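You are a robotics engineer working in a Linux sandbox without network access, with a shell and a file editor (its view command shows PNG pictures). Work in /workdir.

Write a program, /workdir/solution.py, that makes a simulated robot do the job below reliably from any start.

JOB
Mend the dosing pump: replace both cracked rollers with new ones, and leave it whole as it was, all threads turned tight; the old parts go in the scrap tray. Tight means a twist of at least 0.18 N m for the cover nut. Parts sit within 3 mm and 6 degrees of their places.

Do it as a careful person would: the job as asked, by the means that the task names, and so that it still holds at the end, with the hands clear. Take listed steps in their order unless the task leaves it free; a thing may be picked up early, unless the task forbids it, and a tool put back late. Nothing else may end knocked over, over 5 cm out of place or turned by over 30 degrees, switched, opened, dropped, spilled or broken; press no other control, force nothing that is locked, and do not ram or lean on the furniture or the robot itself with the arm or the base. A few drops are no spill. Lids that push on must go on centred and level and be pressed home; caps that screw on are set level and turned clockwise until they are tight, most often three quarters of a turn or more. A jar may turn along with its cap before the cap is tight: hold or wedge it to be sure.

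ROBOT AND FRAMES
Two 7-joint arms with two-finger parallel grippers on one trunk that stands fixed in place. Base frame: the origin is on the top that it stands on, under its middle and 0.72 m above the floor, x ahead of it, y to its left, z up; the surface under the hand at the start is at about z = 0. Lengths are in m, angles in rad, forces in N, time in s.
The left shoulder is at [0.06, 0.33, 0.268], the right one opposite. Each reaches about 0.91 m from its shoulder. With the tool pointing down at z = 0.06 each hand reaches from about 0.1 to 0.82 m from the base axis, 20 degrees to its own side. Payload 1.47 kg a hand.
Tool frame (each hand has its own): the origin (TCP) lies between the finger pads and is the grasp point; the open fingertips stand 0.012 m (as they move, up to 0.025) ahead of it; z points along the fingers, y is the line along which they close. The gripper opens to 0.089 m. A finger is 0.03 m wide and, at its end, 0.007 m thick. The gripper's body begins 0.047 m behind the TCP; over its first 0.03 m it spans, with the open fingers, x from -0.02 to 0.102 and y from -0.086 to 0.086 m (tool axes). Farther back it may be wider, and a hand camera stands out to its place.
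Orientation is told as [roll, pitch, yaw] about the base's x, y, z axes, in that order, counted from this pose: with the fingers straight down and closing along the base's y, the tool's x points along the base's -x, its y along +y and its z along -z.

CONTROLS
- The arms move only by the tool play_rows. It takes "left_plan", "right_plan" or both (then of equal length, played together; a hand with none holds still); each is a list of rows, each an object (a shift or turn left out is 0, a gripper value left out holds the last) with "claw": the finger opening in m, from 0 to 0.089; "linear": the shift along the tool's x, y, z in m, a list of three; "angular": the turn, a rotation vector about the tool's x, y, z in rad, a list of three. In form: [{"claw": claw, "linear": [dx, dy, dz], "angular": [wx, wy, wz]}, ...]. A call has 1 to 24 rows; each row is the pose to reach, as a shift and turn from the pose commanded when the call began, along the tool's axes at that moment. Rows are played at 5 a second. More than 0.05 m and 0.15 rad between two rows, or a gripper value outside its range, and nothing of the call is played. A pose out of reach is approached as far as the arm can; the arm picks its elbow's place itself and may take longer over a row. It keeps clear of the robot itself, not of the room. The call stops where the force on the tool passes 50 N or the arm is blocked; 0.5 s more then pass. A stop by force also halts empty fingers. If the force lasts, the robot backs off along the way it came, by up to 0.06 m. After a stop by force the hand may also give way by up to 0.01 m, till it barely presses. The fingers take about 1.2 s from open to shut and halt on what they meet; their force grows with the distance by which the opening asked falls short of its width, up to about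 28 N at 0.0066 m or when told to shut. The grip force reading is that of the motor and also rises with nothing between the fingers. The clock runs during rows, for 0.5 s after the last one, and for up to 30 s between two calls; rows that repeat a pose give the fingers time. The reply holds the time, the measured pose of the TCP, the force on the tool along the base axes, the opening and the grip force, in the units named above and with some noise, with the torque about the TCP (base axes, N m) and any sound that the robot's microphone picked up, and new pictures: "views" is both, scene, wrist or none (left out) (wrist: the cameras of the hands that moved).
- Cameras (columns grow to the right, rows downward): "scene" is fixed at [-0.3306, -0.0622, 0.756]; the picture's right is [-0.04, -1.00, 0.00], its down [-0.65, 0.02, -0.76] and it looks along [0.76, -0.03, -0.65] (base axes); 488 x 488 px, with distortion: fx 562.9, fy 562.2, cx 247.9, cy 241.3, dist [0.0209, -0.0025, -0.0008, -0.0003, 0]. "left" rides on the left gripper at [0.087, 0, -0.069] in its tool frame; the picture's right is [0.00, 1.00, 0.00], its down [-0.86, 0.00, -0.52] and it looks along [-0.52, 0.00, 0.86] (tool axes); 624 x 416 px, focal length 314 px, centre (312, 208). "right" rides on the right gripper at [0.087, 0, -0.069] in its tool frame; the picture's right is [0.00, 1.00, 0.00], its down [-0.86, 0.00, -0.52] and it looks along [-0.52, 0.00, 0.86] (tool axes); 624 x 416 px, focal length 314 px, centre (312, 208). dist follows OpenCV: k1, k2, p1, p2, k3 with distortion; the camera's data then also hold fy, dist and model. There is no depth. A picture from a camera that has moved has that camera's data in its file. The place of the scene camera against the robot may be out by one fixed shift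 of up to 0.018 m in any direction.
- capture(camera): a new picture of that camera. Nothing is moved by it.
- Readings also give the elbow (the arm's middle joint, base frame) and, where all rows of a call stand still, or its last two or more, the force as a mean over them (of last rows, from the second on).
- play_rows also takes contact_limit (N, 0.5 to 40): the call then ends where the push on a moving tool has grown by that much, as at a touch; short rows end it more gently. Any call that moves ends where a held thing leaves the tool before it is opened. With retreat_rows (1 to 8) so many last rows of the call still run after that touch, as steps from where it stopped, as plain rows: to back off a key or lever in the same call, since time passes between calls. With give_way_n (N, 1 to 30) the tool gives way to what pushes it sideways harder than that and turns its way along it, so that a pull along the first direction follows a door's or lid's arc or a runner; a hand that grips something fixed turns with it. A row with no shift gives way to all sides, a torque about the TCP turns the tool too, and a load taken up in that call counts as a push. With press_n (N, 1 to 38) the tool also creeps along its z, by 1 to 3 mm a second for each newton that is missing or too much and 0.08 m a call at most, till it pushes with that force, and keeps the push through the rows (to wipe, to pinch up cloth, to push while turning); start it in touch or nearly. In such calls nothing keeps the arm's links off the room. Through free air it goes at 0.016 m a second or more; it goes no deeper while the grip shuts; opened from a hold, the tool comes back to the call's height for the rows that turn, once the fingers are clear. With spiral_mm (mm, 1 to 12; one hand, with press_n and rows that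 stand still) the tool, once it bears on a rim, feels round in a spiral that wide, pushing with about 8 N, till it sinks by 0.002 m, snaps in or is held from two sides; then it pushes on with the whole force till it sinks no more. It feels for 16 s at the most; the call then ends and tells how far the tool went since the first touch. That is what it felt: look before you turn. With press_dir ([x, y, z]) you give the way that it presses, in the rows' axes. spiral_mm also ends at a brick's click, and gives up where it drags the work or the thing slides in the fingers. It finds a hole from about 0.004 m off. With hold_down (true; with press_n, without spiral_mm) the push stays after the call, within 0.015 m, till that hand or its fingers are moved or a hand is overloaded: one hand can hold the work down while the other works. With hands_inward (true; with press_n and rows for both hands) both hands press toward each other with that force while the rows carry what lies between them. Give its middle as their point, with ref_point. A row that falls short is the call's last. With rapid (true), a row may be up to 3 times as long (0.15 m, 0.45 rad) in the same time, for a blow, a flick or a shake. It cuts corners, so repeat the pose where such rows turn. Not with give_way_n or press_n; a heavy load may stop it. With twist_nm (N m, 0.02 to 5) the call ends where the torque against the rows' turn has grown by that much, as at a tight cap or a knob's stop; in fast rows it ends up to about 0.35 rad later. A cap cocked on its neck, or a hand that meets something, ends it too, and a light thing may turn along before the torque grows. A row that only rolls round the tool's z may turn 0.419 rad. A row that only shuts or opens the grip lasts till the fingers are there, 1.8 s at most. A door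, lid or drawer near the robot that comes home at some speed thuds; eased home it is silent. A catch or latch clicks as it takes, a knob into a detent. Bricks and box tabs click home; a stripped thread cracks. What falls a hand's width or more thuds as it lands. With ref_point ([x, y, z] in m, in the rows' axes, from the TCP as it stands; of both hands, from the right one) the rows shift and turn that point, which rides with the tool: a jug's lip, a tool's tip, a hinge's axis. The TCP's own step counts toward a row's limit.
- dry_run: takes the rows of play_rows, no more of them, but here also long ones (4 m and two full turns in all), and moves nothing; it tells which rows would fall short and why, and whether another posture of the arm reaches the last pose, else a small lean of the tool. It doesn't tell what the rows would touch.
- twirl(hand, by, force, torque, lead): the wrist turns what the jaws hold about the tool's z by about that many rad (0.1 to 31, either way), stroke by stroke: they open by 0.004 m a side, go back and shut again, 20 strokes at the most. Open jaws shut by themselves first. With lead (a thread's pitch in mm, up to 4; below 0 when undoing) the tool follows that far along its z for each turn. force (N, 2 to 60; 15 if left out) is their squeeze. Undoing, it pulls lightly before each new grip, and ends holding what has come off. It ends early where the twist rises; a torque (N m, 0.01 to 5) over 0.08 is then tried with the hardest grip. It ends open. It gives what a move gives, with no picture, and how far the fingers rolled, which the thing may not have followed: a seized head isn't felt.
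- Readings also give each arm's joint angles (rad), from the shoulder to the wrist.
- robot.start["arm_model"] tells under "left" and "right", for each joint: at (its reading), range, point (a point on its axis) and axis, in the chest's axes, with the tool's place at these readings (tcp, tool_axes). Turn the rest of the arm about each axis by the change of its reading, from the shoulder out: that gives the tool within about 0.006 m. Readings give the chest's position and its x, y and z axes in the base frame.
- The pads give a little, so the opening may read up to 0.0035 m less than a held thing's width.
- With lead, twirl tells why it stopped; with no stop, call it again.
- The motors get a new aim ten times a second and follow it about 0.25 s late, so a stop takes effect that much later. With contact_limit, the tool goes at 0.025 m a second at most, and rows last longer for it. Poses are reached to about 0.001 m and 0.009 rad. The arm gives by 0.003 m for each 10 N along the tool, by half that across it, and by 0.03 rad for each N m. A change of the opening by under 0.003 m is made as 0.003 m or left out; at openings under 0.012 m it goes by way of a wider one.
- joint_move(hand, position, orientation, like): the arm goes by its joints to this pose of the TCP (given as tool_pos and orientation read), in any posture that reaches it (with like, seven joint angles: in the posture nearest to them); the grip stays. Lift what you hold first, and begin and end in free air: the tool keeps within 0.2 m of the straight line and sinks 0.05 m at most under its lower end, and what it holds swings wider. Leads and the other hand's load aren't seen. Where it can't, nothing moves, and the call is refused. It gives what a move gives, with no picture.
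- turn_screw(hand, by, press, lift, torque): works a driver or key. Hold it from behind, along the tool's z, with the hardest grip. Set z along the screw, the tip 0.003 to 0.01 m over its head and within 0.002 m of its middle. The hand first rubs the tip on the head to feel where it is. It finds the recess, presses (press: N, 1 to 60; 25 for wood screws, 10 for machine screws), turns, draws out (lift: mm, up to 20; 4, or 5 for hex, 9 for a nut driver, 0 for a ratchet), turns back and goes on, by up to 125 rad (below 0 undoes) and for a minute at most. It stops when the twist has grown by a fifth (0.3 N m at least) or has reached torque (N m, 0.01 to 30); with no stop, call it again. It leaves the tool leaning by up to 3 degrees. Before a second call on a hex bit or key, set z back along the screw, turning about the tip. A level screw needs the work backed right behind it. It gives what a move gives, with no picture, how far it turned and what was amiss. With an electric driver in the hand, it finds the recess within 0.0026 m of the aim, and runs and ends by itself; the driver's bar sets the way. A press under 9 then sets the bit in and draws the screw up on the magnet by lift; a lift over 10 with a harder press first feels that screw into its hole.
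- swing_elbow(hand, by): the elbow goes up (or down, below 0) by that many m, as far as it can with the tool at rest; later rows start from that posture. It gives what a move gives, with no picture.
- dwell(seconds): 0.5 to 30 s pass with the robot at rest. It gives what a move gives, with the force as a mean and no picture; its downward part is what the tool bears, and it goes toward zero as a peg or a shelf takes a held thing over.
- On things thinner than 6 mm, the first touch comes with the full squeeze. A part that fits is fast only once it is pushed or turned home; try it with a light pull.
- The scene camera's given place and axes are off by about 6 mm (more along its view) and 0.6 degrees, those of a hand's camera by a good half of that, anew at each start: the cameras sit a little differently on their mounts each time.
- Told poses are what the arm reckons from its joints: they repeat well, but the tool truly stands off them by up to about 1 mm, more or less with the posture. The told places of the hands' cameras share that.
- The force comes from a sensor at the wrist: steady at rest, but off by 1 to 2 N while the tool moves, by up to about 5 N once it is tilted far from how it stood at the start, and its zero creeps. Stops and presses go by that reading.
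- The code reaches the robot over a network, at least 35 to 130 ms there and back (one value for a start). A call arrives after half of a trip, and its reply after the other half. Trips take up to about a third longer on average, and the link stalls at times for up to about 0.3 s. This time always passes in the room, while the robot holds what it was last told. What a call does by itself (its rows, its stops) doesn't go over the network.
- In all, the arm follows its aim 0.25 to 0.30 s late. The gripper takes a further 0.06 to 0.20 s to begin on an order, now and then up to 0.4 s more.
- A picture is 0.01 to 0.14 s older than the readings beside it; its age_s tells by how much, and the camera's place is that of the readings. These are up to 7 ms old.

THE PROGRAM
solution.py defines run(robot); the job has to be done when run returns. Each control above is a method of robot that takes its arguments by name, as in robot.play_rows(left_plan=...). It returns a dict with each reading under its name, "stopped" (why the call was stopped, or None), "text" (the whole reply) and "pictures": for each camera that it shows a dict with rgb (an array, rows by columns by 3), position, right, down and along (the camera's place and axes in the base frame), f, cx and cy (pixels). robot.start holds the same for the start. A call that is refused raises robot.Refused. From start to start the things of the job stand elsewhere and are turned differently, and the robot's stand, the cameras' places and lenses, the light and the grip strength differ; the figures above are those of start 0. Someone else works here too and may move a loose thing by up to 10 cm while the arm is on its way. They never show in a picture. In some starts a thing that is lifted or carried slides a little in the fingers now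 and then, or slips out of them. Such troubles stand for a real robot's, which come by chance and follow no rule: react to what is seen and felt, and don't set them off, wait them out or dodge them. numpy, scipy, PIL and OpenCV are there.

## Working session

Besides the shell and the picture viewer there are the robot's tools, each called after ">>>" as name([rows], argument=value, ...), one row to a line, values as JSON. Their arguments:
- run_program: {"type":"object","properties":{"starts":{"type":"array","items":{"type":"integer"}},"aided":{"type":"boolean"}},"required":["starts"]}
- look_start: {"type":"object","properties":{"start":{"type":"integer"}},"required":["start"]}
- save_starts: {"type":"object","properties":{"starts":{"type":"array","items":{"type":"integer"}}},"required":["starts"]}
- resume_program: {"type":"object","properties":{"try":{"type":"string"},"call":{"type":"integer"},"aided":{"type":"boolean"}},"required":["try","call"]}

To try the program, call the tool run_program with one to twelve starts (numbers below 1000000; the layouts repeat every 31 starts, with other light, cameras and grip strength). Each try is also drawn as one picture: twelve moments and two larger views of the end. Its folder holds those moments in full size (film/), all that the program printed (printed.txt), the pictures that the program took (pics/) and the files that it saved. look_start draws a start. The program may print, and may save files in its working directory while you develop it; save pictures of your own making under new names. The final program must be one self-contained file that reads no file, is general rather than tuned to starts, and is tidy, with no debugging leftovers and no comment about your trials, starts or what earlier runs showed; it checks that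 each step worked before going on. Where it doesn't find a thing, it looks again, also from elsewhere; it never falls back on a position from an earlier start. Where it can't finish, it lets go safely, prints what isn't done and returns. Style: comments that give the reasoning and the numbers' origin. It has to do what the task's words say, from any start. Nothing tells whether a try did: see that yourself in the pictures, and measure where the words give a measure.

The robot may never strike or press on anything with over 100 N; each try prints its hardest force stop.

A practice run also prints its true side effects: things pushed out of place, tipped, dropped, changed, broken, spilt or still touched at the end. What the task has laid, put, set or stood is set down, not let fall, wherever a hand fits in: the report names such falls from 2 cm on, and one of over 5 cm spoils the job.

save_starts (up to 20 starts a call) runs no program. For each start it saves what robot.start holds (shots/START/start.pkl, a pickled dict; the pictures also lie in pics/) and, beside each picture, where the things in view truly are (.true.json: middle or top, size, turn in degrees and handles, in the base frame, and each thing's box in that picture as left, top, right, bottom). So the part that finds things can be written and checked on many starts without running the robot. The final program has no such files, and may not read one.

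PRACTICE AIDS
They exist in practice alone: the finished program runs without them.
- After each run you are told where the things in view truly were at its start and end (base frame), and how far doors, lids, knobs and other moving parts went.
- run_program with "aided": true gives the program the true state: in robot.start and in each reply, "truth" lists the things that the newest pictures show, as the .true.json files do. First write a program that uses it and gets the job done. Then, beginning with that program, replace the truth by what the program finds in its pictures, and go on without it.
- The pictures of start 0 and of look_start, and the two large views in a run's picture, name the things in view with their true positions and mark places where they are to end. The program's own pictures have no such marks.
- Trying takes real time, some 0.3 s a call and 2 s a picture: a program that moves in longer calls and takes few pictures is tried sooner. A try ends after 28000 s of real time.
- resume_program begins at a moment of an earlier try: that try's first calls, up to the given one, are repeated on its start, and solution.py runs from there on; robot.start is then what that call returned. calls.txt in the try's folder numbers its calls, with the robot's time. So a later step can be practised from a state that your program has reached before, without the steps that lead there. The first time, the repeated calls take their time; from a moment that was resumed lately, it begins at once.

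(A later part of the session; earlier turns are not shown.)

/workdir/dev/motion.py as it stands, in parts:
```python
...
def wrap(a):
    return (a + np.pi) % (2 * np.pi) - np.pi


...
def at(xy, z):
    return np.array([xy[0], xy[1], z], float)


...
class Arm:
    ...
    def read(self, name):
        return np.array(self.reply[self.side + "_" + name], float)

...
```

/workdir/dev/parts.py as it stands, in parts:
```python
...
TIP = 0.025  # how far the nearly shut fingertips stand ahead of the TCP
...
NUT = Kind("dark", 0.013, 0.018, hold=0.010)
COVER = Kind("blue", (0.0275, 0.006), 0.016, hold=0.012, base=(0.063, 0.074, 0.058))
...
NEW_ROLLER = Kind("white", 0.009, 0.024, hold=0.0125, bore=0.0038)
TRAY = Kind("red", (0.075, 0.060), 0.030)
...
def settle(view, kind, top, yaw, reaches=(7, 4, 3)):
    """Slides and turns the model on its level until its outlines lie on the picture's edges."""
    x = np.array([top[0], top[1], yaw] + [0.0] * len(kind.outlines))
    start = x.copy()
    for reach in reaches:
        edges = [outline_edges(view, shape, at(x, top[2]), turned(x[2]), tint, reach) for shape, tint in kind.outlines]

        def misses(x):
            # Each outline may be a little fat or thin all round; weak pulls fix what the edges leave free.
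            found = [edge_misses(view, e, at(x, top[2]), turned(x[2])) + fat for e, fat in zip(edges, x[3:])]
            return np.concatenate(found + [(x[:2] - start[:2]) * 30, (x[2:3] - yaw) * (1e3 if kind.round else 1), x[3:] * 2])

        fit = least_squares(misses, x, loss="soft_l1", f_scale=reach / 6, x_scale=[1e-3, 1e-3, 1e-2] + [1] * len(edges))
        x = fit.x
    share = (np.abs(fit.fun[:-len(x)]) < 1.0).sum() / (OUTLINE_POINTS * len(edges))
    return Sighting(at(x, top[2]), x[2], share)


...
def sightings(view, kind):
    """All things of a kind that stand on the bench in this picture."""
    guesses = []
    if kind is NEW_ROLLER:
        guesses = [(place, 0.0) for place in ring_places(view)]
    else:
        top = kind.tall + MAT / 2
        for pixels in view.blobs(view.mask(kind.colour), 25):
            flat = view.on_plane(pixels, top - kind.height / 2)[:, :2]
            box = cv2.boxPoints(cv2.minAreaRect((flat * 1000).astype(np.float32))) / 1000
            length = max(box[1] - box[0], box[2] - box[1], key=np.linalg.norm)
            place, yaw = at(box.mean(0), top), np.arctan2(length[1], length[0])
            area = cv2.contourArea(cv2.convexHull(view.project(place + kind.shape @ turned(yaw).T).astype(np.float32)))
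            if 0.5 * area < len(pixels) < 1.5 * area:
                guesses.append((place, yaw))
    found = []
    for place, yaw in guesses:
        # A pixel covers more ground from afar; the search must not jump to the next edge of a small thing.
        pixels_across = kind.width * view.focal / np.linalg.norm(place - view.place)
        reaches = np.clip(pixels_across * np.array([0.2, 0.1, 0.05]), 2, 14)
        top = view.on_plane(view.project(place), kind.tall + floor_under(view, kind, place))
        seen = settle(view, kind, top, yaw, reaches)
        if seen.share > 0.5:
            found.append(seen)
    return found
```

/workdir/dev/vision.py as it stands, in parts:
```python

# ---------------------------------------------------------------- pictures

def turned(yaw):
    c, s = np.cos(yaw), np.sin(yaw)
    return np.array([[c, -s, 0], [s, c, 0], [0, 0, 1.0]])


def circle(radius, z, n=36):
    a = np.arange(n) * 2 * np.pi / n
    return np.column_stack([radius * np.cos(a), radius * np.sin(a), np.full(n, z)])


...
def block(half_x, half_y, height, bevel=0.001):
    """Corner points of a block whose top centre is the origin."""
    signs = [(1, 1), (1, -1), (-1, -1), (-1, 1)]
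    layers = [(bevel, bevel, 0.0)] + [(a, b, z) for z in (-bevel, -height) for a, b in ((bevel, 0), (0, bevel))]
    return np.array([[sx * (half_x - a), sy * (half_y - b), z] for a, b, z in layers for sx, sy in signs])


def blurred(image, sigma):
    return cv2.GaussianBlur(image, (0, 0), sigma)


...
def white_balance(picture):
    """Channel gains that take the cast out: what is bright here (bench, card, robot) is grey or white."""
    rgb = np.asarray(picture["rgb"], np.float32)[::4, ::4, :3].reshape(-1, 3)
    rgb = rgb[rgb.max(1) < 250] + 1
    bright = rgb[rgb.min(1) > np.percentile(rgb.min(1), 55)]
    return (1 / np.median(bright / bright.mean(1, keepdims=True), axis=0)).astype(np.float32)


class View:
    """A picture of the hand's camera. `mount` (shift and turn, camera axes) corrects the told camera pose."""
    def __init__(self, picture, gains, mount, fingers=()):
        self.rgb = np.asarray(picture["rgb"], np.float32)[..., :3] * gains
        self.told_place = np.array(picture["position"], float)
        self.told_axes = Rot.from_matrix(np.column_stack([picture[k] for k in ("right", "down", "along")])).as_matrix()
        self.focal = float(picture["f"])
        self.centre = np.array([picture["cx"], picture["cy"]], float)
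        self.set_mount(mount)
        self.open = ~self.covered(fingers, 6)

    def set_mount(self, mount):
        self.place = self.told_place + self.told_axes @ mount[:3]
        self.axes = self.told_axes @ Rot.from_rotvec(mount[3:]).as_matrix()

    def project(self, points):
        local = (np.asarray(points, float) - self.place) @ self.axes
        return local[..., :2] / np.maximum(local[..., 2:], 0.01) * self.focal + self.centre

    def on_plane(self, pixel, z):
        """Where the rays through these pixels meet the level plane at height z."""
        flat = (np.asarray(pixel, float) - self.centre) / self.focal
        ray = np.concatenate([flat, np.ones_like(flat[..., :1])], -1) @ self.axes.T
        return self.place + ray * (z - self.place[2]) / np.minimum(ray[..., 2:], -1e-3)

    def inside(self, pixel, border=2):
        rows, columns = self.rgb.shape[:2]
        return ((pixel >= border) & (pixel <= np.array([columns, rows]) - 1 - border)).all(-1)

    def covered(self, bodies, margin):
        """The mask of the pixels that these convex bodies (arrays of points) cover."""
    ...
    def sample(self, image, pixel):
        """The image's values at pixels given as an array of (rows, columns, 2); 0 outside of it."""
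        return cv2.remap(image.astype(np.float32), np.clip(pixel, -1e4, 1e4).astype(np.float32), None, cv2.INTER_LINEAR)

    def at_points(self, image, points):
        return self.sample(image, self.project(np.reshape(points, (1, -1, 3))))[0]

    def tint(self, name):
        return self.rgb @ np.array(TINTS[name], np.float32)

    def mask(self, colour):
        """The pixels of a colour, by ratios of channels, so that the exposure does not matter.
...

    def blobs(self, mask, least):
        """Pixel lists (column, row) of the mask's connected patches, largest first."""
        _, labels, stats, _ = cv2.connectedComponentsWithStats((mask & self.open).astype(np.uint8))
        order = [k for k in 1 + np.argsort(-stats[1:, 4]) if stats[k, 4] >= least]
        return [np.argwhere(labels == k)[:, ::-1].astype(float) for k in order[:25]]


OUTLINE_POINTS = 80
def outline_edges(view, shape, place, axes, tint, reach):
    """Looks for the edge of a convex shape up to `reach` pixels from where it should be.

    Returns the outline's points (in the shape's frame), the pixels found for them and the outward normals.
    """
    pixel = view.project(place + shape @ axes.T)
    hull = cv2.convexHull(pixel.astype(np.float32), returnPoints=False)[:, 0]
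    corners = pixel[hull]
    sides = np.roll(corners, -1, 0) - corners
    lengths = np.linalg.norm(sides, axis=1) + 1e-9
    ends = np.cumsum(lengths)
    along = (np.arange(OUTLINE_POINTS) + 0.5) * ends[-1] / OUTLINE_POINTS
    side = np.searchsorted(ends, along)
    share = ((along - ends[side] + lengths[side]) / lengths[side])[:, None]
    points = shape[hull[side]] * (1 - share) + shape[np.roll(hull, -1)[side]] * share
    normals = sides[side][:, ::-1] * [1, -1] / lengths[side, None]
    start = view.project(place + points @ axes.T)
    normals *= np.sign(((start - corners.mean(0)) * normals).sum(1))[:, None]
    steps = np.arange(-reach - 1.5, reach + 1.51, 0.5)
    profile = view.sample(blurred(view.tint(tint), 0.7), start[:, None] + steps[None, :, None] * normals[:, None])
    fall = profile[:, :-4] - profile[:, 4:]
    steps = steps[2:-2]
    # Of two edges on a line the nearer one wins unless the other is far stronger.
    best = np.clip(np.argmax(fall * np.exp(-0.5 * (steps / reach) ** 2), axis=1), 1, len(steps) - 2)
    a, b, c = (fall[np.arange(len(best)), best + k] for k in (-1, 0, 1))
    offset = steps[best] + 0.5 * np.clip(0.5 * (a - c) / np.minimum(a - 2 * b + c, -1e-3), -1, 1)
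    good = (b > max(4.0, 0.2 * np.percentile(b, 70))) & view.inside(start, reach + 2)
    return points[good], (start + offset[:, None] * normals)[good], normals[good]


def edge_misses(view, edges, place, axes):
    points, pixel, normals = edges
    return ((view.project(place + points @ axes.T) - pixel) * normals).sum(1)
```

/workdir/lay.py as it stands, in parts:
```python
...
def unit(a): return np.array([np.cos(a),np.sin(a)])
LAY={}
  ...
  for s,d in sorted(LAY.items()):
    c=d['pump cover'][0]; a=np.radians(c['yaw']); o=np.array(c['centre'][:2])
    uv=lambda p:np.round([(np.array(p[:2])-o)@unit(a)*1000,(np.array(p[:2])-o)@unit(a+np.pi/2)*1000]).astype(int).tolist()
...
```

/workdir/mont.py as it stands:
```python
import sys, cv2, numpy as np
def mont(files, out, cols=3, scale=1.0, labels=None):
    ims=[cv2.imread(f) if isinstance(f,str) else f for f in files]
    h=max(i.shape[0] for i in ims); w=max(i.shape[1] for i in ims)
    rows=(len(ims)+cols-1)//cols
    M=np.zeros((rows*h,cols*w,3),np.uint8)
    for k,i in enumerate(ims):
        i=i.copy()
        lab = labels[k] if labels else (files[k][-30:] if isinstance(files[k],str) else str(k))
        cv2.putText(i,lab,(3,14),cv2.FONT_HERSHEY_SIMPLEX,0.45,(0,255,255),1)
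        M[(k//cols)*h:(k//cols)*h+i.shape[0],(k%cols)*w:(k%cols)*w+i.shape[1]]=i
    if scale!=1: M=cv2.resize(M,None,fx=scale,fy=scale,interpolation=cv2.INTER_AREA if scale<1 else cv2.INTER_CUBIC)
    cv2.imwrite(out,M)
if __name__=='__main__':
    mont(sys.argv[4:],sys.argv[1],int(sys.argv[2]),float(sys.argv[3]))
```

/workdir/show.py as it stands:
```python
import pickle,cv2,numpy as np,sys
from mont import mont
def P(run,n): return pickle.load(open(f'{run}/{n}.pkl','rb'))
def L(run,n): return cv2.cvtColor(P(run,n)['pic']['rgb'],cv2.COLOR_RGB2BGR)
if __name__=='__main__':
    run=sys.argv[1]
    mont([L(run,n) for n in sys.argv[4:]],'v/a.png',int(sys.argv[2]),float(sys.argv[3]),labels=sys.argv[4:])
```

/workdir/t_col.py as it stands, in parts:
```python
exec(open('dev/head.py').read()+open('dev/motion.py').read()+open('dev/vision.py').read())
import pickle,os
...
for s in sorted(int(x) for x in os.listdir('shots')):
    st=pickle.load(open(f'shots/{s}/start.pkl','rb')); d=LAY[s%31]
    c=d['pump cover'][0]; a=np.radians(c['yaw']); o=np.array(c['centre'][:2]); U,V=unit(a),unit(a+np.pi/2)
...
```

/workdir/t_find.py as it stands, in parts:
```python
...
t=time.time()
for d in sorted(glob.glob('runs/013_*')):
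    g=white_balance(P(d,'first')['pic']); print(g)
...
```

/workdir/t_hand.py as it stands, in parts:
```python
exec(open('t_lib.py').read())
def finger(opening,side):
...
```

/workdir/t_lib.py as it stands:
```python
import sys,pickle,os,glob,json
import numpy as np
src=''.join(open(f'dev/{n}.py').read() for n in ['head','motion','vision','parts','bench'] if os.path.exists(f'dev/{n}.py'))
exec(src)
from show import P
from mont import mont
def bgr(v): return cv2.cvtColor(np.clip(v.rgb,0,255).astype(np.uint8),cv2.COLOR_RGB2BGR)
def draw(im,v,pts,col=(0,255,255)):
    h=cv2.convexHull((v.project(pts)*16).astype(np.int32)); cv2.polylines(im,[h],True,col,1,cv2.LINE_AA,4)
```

View /workdir/v/a.png

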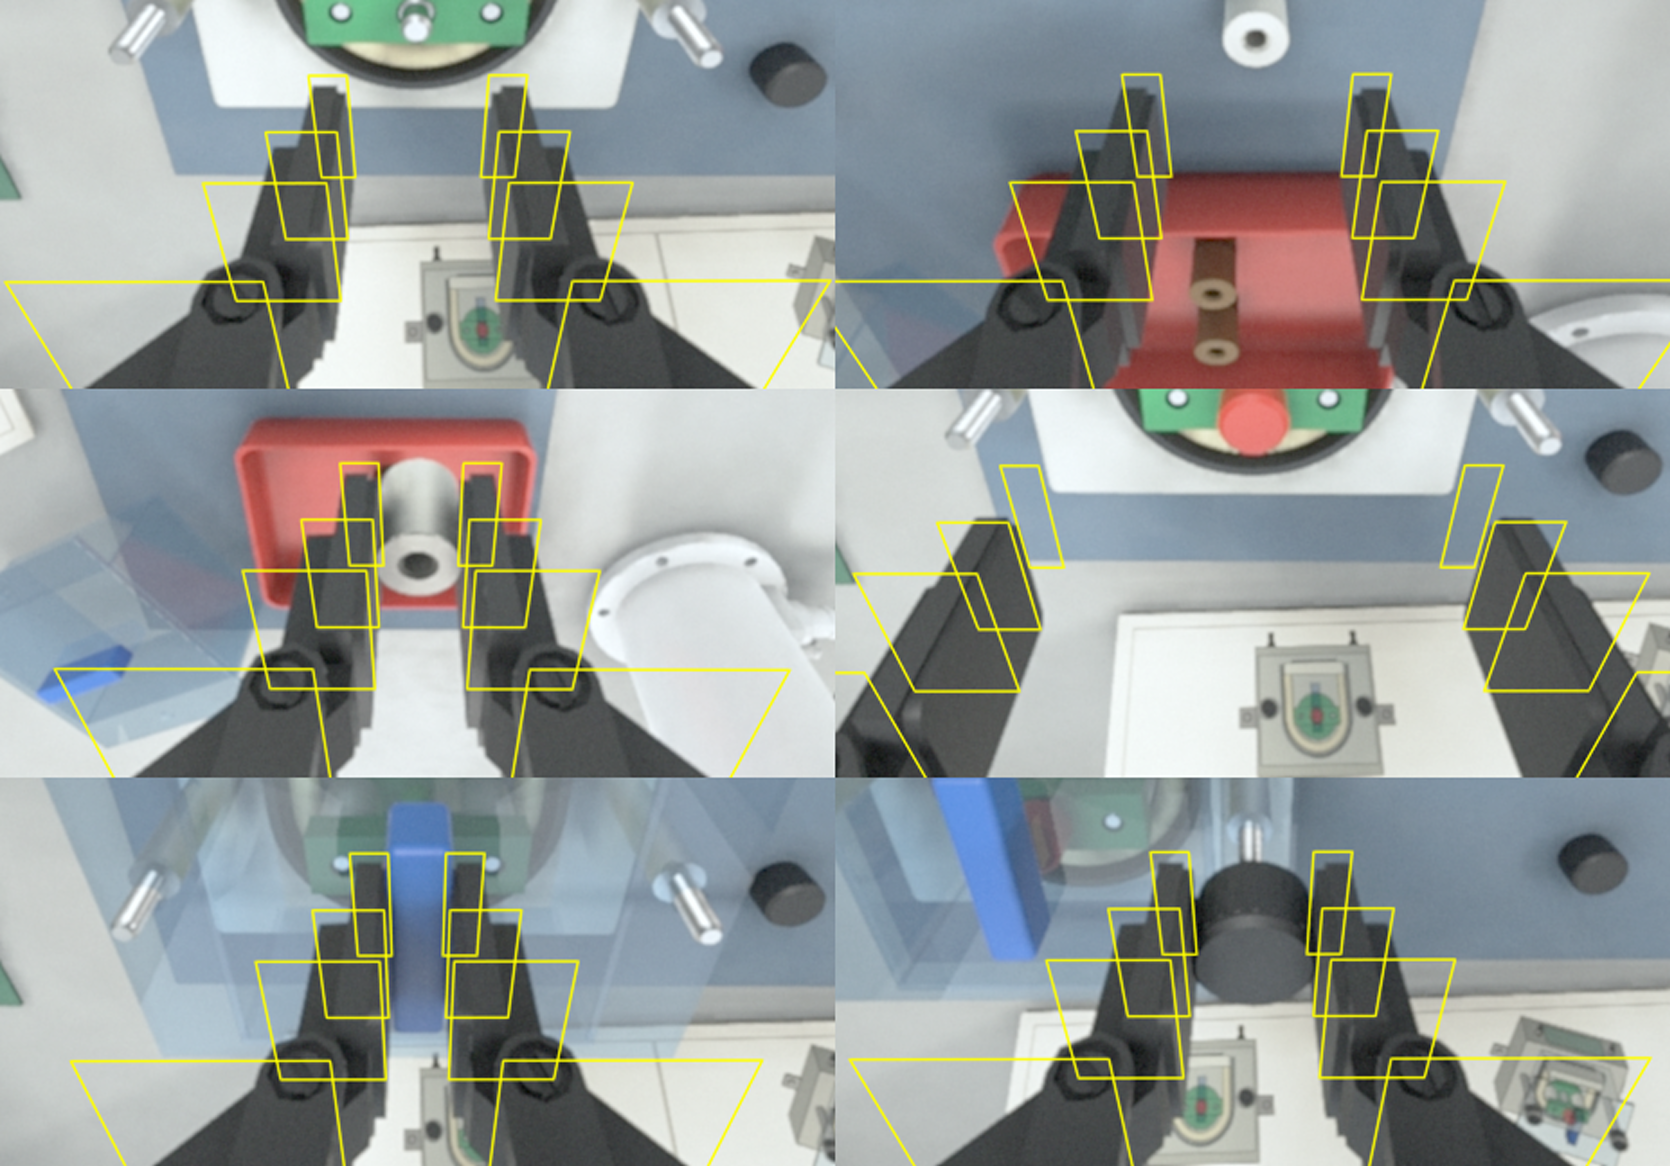

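```bash
cd /workdir; python3 - <<'E'
s=open('dev/vision.py').read()
s=s.replace('''    Returns the outline's points (in the shape's frame), the pixels found for them and the outward normals.
''','''    Returns the outline's points (in the shape's frame), the pixels found for them, the outward
    normals, and how many of the outline's points were in sight.
''')
s=s.replace('''    good = (b > max(4.0, 0.2 * np.percentile(b, 70))) & view.inside(start, reach + 2)
    return points[good], (start + offset[:, None] * normals)[good], normals[good]
''','''    in_sight = view.inside(start, reach + 2) & (view.sample(view.open, start[None])[0] > 0.5)
    good = in_sight & (b > max(4.0, 0.2 * np.percentile(b, 70)))
    return points[good], (start + offset[:, None] * normals)[good], normals[good], in_sight.sum()
''')
s=s.replace("    points, pixel, normals = edges\n","    points, pixel, normals, _ = edges\n")
s=s.replace("self.open = ~self.covered(fingers, 6)","self.open = ~self.covered(fingers, 4)")
open('dev/vision.py','w').write(s)
s=open('dev/parts.py').read()
s=s.replace('''    share = (np.abs(fit.fun[:-len(x)]) < 1.0).sum() / (OUTLINE_POINTS * len(edges))
''','''    share = (np.abs(fit.fun[:-len(x)]) < 1.0).sum() / sum(max(e[3], 0.5 * OUTLINE_POINTS) for e in edges)
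''')
s=s.replace("np.array([0.2, 0.1, 0.05]), 2, 14)","np.array([0.12, 0.07, 0.04]), 2, 10)")
s=s.replace("        if seen.share > 0.5:\n","        if seen.share > (0.8 if kind is NEW_ROLLER else 0.55):  # bolts and print make 0.75 of a roller's outline\n")
open('dev/parts.py','w').write(s)
E
cat > dev/bench.py <<'E'


# ---------------------------------------------------------------- the pump

class Pump:
    """The pump's frame: its origin lies between the studs, u runs along them and v toward the closed end."""

    STUD, ROTOR, PIN = 0.062, 0.010, 0.0205  # the studs' u, the rotor's v, the roller pins' u
    # The fixed pieces as (u, v, half length, half width, top): housing, feet, hose tails, tube with its wall, rotor.
    PIECES = [(0, 0, 0.077, 0.074, 0.051), (0, 0, 0.100, 0.012, 0.012), (0, -0.083, 0.058, 0.010, 0.032),
              (0, 0.002, 0.046, 0.055, 0.075), (0, ROTOR, 0.024, 0.004, 0.096),
              (-STUD, 0, 0.006, 0.006, 0.121), (STUD, 0, 0.006, 0.006, 0.121)]

    def __init__(self, place, yaw):
        self.place, self.yaw = np.array(place[:2], float), float(yaw)

    def point(self, u, v, z):
        return at(self.place + u * unit(self.yaw) + v * unit(self.yaw + np.pi / 2), z)

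    def local(self, p):
        return (np.asarray(p)[..., :2] - self.place) @ turned(self.yaw)[:2, :2]

    def marks(self):
        """What shows best on the closed pump, as (kind, top, heading): the two nuts and the cover's handle."""
        return [(NUT, self.point(-self.STUD, 0, 0.127), 0.0), (NUT, self.point(self.STUD, 0, 0.127), 0.0),
                (COVER, self.point(0, 0, 0.125), self.yaw + np.pi / 2)]

    def facing(self, views):
        """Above 0 if the frame is the right way round: the black wall bends at +v, the white tube block lies at -v."""
        wall = [(0.044 * np.cos(a), self.ROTOR + 0.044 * np.sin(a), 0.0615) for a in np.linspace(0.6, np.pi - 0.6, 15)]
        tube_block = [(u, -0.0455, 0.075) for u in np.linspace(-0.034, 0.034, 15)]
        score = 0.0
        for view in views:
            light = np.log(view.tint("white") + 10)
            for points, sign in ((wall, -1), (tube_block, 1)):
                sides = [np.array([self.point(u, way * v, z) for u, v, z in points]) for way in (1, -1)]
                if all(view.inside(view.project(side)).all() for side in sides):
                    # Glare on the cover only brightens, so the darker part of the line tells.
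                    here, opposite = (np.percentile(view.at_points(light, side), 30) for side in sides)
                    score += sign * (here - opposite)
        return score


def fit_pump(views, pump, mount, mount_play, reaches):
    """Fits the pump's frame, and the camera's mount within `mount_play` times its usual error, to the marks' outlines.

    Seen from opposite sides, an error of the mount shifts the pump in opposite ways; so the two can be told apart.
    Returns the pump, the mount and the least share of a mark's outline that was found.
    """
    x = np.concatenate([pump.place, [pump.yaw], mount, [0.0, 0.0]])
    spread = mount_play * np.array([0.003] * 3 + [0.006] * 3)
    for reach in reaches:
        edges = []
        for view in views:
            view.set_mount(x[3:9])
            edges.append([outline_edges(view, kind.shape, top, turned(yaw), kind.colour, reach)
                          for kind, top, yaw in Pump(x, x[2]).marks()])

        def by_mark(x):
            for view in views:
                view.set_mount(x[3:9])
            return [np.concatenate([edge_misses(view, found[k], top, turned(yaw)) for view, found in zip(views, edges)])
                    + x[9 + (kind is COVER)] for k, (kind, top, yaw) in enumerate(Pump(x, x[2]).marks())]

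        x = least_squares(lambda x: np.concatenate(by_mark(x) + [2 * (x[3:9] - mount) / spread, x[9:]]), x, loss="soft_l1",
                          f_scale=reach / 6, x_scale=[1e-3, 1e-3, 1e-2, *spread / 3, 1, 1]).x
    share = min((np.abs(misses) < 1.5).sum() for misses in by_mark(x)) / (OUTLINE_POINTS * len(views))
    return Pump(x, x[2]), x[3:9], share


def spot_pump(view):
    """The closed pump, roughly and perhaps the wrong way round: a blue handle with a black nut on either side."""
    for pixels in view.blobs(view.mask("blue"), 60)[:3]:
        flat = view.on_plane(pixels, 0.117)[:, :2]
        spreads, ways = np.linalg.eigh(np.cov(flat.T))
        if not 0.04 < np.sqrt(12 * spreads[1]) < 0.08:  # the length of a strip with that spread
            continue
        light = blurred(view.rgb[..., 2], 3)
        guesses = [Pump(flat.mean(0), np.arctan2(ways[1, 0], ways[0, 0]) + d) for d in np.linspace(-0.4, 0.4, 17)]
        guess = min(guesses, key=lambda p: view.at_points(light, [p.point(u, 0, 0.12) for u in (-p.STUD, p.STUD)]).sum())
        pump, _, share = fit_pump([view], guess, np.zeros(6), 0.3, (7, 4, 3))
        if share > 0.45:
            return pump
    return None


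# ---------------------------------------------------------------- what is in the way

def finger_rings(opening, side):
    """Cross-sections of a finger in the tool frame, from its tip up to the gripper's body, as the hand's camera shows them."""
    levels = [(TIP, 0.015, 0.008), (0.008, 0.015, 0.012), (-0.008, 0.016, 0.018), (-0.025, 0.018, 0.026), (-0.047, 0.02, 0.048)]
    return [np.array([[x, side * (opening / 2 + y), z] for x in (-half, 0, half) for y in (0, thick)]) for z, half, thick in levels]


def finger_bodies(opening):
    """The fingers as convex pieces, in the tool frame."""
    return [np.vstack(rings[k:k + 2]) for rings in (finger_rings(opening, side) for side in (-1, 1)) for k in range(4)]


def hand_points(opening, load=None):
    """Points on the outside of the hand, and of the kind of part that it holds, in the tool frame."""
    body = [[x, y, -0.047] for x in (-0.025, 0, 0.025) for y in np.linspace(-0.07, 0.07, 9)]
    camera = [[x, y, z] for x, z in [(0.045, -0.05), (0.06, -0.052), (0.075, -0.055), (0.09, -0.055), (0.102, -0.056), (0.115, -0.08)]
              for y in (-0.022, -0.008, 0.008, 0.022)]
    points = finger_rings(opening, -1) + finger_rings(opening, 1) + [body, camera, circle(0.05, -0.12, 12), circle(0.06, -0.2, 12)]
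    if load:
        half = load.base or load.half
        points.append([[x * half[0], y * half[1], load.hold + load.tall] for x in np.linspace(-1, 1, 5) for y in np.linspace(-1, 1, 5)])
    return np.vstack(points)


class Solid:
    """An upright block with rounded corners that reaches from the bench up to `top`."""

    def __init__(self, top, yaw, half, rounding=0.0):
        self.top, self.yaw, self.half, self.rounding = np.array(top, float), yaw, np.array(half[:2], float), rounding

    def beside(self, points):
        """Level distance of points from its sides; below 0 inside."""
        out = np.abs((points[..., :2] - self.top[:2]) @ turned(self.yaw)[:2, :2]) - self.half + self.rounding
        return np.linalg.norm(np.maximum(out, 0), axis=-1) + np.minimum(out.max(-1), 0) - self.rounding

    def distance(self, points):
        beside, above = self.beside(points), points[..., 2] - self.top[2]
        return np.hypot(np.maximum(beside, 0), np.maximum(above, 0)) + np.minimum(np.maximum(beside, above), 0)

    def corners(self):
        return self.top + block(*self.half, self.top[2], 0) @ turned(self.yaw).T


class BenchMap:
    """The bench round the robot in 5 mm cells: where it was seen bare, and where something unknown stands."""

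    CELL, LOW, HIGH = 0.005, np.array([-0.2, -0.7]), np.array([0.9, 0.8])

    def __init__(self, views, solids):
        xs, ys = (np.arange(low, high, self.CELL) for low, high in zip(self.LOW, self.HIGH))
        self.cells = np.dstack(np.meshgrid(xs, ys, [0.0]))
        seen, bare = np.zeros((2,) + self.cells.shape[:2], bool)
        for view in views:
            pixel = view.project(self.cells)
            sight = view.open & ~view.covered([solid.corners() for solid in solids], 5)
            valid = view.inside(pixel, 5) & (view.sample(sight, pixel) > 0.9)
            valid &= np.linalg.norm(self.cells - view.place, axis=2) < 0.7
            # Bare bench has the colour of mat or top and no edge; shadows change by under 3 % a pixel.
            light = np.log(blurred(view.tint("white"), 1.3) + 10)
            edge = cv2.dilate(np.hypot(*np.gradient(light)), np.ones((3, 3), np.uint8)) > 0.03
            plain = view.sample((view.mask("mat") | view.mask("white")) & ~edge, pixel) > 0.9
            seen |= valid
            bare |= valid & plain
        # Thin lines, as the mat's edge, and specks are no obstacle; the gaps in print and grids are no room.
        rough = cv2.morphologyEx((seen & ~bare).astype(np.uint8), cv2.MORPH_CLOSE, disc(6))
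        self.unknown = cv2.morphologyEx(rough, cv2.MORPH_OPEN, disc(5)) > 0
        self.bare_room = self.depth(bare & ~self.unknown)
        self.seen_room = self.depth(seen & ~self.unknown)
        self.in_unknown = self.depth(self.unknown) - self.depth(~self.unknown)

    def depth(self, mask):
        return cv2.distanceTransform(mask.astype(np.uint8), cv2.DIST_L2, 5) * self.CELL

    def look_up(self, image, points):
        index = np.round((np.asarray(points)[..., :2] - self.LOW) / self.CELL).astype(int)
        return image[np.clip(index[..., 1], 0, image.shape[0] - 1), np.clip(index[..., 0], 0, image.shape[1] - 1)]

    def distance(self, points):
        """Distance from unknown things, taken to rise twice as steeply as they go in (a propped card: 1.4) up to 0.28 m."""
        height = points[..., 2] - 0.02
        return np.maximum((height - 2 * self.look_up(self.in_unknown, points)) / np.sqrt(5), height - 0.26)


def disc(radius):
    return cv2.getStructuringElement(cv2.MORPH_ELLIPSE, (2 * radius + 1,) * 2)
E
cat > t_pump.py <<'E'
exec(open('t_lib.py').read())
from lay import LAY
import time
def mk(D,g,m=np.zeros(6)): return View(D['pic'],g,m,[D['p']+b@D['R'].T for b in finger_bodies(D['w'])])
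def rep(tag,v,c):
    t=time.time(); p=spot_pump(v); o=np.array(c['centre'][:2])
    vis=all(v.inside(v.project(top),15) for k,top,y in Pump(o,np.radians(c['yaw'])).marks())
    if p is None:
        if vis: print(tag,'NOT FOUND')
        return
    dy=wrap(p.yaw-np.radians(c['yaw']))
    if abs(dy)>1.5: p.yaw+=np.pi
    print(tag,vis,((p.place-o)*1000).round(),round(wrap(p.yaw-np.radians(c['yaw'])),3),'facing %.2f'%p.facing([v]),'%.1fs'%(time.time()-t))
for s in sorted(int(x) for x in os.listdir('shots')):
    st=pickle.load(open(f'shots/{s}/start.pkl','rb'))
    for cam in ('left','right'):
        pic=st['pictures'][cam]; rep(f'{s} {cam}',View(pic,white_balance(pic),np.zeros(6)),LAY[s%31]['pump cover'][0])
ims=[]
for d in sorted(glob.glob('runs/013_*')):
    g=white_balance(P(d,'first')['pic']); c=LAY[int(d.split('start')[1])]['pump cover'][0]
    for n in ('first','s0','s1'): rep(d+n,mk(P(d,n),g),c)
    p=Pump(c['centre'],np.radians(c['yaw']))
    C=[mk(P(d,n),g) for n in ('c0','c3')]
    p2,m,sh=fit_pump(C,Pump(p.place+0.004,p.yaw+0.03),np.zeros(6),1,(20,10,5,3,3)); print(((p2.place-p.place)*1000).round(1),p2.yaw-p.yaw,(m*1000).round(1),sh,p2.facing(C))
    V=[mk(P(d,n),g,m) for n in ('first','s0','s1')]
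    S=[Solid(p.point(u,v,z),p.yaw,(a,b)) for u,v,a,b,z in p.PIECES]+[Solid(p.point(0,0,0.127),p.yaw,(0.075,0.063))]
    tr=max((s for v in V for s in sightings(v,TRAY)),key=lambda s:s.share); S.append(Solid(tr.top,tr.yaw,TRAY.half))
    S+=[Solid([0.06,y,0.3],0,(0.06,0.06),0.06) for y in(-0.33,0.33)]+[Solid([0,0,0.3],0,(0.05,0.05),0.05)]
    t=time.time(); M=BenchMap(V,S); print(time.time()-t)
    im=np.zeros(M.unknown.shape+(3,),np.uint8); im[...,1]=np.clip(M.bare_room*2500,0,255); im[...,0]=(M.seen_room>0)*100; im[M.unknown]=(0,0,255); im[M.bare_room>0.1]=255
    ims.append(cv2.resize(im.transpose(1,0,2),None,fx=2,fy=2,interpolation=0))
mont(ims,'v/a.png',2,1)
E
python3 t_pump.py
```

```text
0 left True [-3. -4.] -0.007 facing 1.81 0.0s
3 left True [ 2. -2.] 0.003 facing 1.36 0.0s
4 left True [-1.  2.] -0.003 facing 0.00 0.0s
5 left True [6. 2.] 0.004 facing 1.57 0.0s
6 left True [-5.  3.] 0.011 facing 1.20 0.1s
7 right True [ 4. -2.] -0.001 facing 0.00 0.0s
9 right True [-2.  0.] -0.001 facing 0.61 0.0s
17 left True [ 2. -1.] 0.004 facing 1.09 0.0s
22 left False [-0. -0.] -0.002 facing 0.00 0.0s
25 left True [-3. -3.] -0.01 facing 1.21 0.1s
28 left True [ 2. -1.] -0.0 facing 1.12 0.1s
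31 left True [ 0. -4.] -0.001 facing 1.39 0.1s
33 left True [-0. -1.] 0.001 facing 0.00 0.0s
36 left True [-2.  1.] -0.002 facing 1.64 0.0s
38 left True [-2.  2.] -0.007 facing 0.00 0.1s
38 right True [ 1. -0.] 0.006 facing 1.80 0.0s
runs/013_start1first True [ 2. -8.] -0.0 facing 1.95 0.0s
runs/013_start1s1 True [ 2. -7.] -0.0 facing 1.73 0.0s
[ 0.1 -0.3] 0.000690413495242792 [ 3.8 -2.4 -0.6  1.   9.2  0.4] 0.95625 1.6738291
0.07544374465942383
runs/013_start10first True [-1.  1.] 0.005 facing 0.73 0.1s
runs/013_start10s1 True [-1.  1.] 0.005 facing 1.66 0.0s
[0.3 0.4] 0.004678392668379772 [-1.6  1.  -0.  -0.2 -0.2  0.2] 0.84375 1.7020984
0.058060646057128906
runs/013_start21first True [ 1. -2.] -0.001 facing 1.98 0.0s
runs/013_start21s1 True [ 1. -1.] -0.003 facing 1.89 0.0s
[-1.2 -0.1] -0.0008490472883875277 [ 3.1 -0.   0.   0.6 -6.  -3.4] 0.95 1.6478148
0.054079532623291016
runs/013_start29first True [-4.  5.] -0.002 facing 1.95 0.0s
runs/013_start29s1 True [-4.  5.] -0.002 facing 1.80 0.0s
[0.4 0.5] -0.0035331355807752818 [-6.4  4.2 -1.2  0.4  3.7  1.7] 0.99375 2.1515036
0.05540823936462402
```

View /workdir/v/a.png

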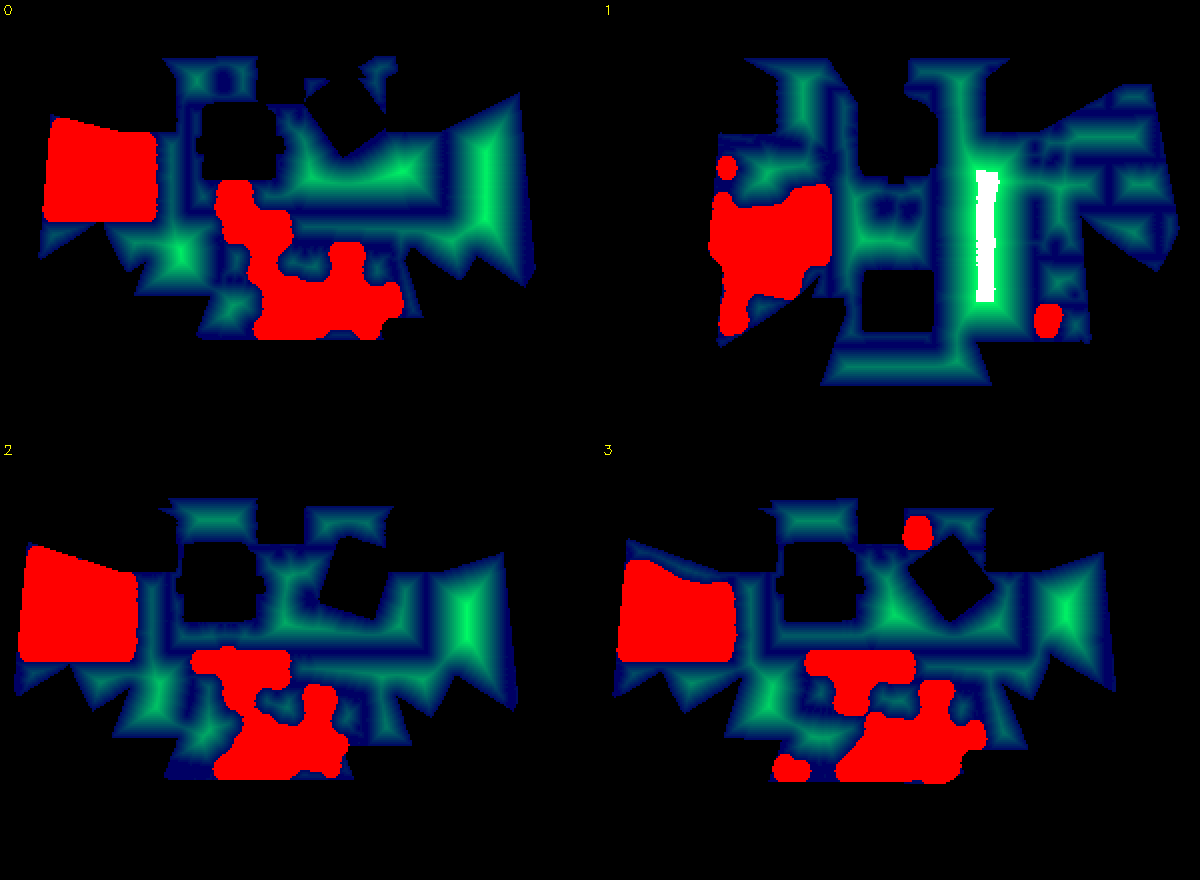

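```bash
cd /workdir; python3 - <<'E'
s=open('dev/vision.py').read()
s=s.replace('''    def blobs(self, mask, least):''','''    def bare_bench(self):
        """The pixels of bare mat, and of the bare top that borders on it.

        Shadows change by under 3 % a pixel, edges by more. The floor does not border on the mat,
        and a white card that does is half again as bright as the top.
        """
        light = blurred(self.tint("white"), 1.3) + 10
        smooth = self.open & (cv2.dilate(np.hypot(*np.gradient(np.log(light))), disc(1)) < 0.03)
        mat = cv2.morphologyEx((self.mask("mat") & smooth).astype(np.uint8), cv2.MORPH_OPEN, disc(3)) > 0
        grey = self.mask("white") & smooth & (light < 255)
        border = grey & (cv2.dilate(mat.astype(np.uint8), disc(14)) > 0)
        if not border.any():
            return mat
        grey &= light < 1.25 * np.median(light[border])
        labels = cv2.connectedComponents(grey.astype(np.uint8), connectivity=4)[1]
        touch = np.bincount(labels[border & grey], minlength=labels.max() + 1)
        return mat | (grey & (touch[labels] > 30))

    def blobs(self, mask, least):''')
s=s.replace('''def blurred(image, sigma):''','''def disc(radius):
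    return cv2.getStructuringElement(cv2.MORPH_ELLIPSE, (2 * radius + 1,) * 2)


def blurred(image, sigma):''')
open('dev/vision.py','w').write(s)
s=open('dev/bench.py').read()
a=s.index("            # Bare bench has the colour"); b=s.index("    def depth(self, mask)")
s=s[:a]+'''            seen |= valid
            bare |= valid & (view.sample(view.bare_bench(), pixel) > 0.9)
        # Thin lines, as the mat's edge, and specks are no obstacle.
        self.unknown = cv2.morphologyEx((seen & ~bare).astype(np.uint8), cv2.MORPH_OPEN, disc(4)) > 0
        self.even_room = self.depth(bare)
        self.room = self.depth(cv2.morphologyEx(bare.astype(np.uint8), cv2.MORPH_CLOSE, disc(4)) > 0)
        self.in_unknown = self.depth(self.unknown) - self.depth(~self.unknown)

'''+s[b:]
s=s[:s.index("\n\ndef disc(")]
open('dev/bench.py','w').write(s)
s=open('t_pump.py').read()
s=s.replace("M.bare_room","M.even_room").replace("(M.seen_room>0)*100","(M.room>0)*100").replace("im[M.even_room>0.1]=255","im[M.room>0.09,0]=255").replace("for s in sorted(int(x) for x in os.listdir('shots')):","for s in []:")
open('t_pump.py','w').write(s)
E
python3 t_pump.py >/dev/null
```

```text
(no output)
```

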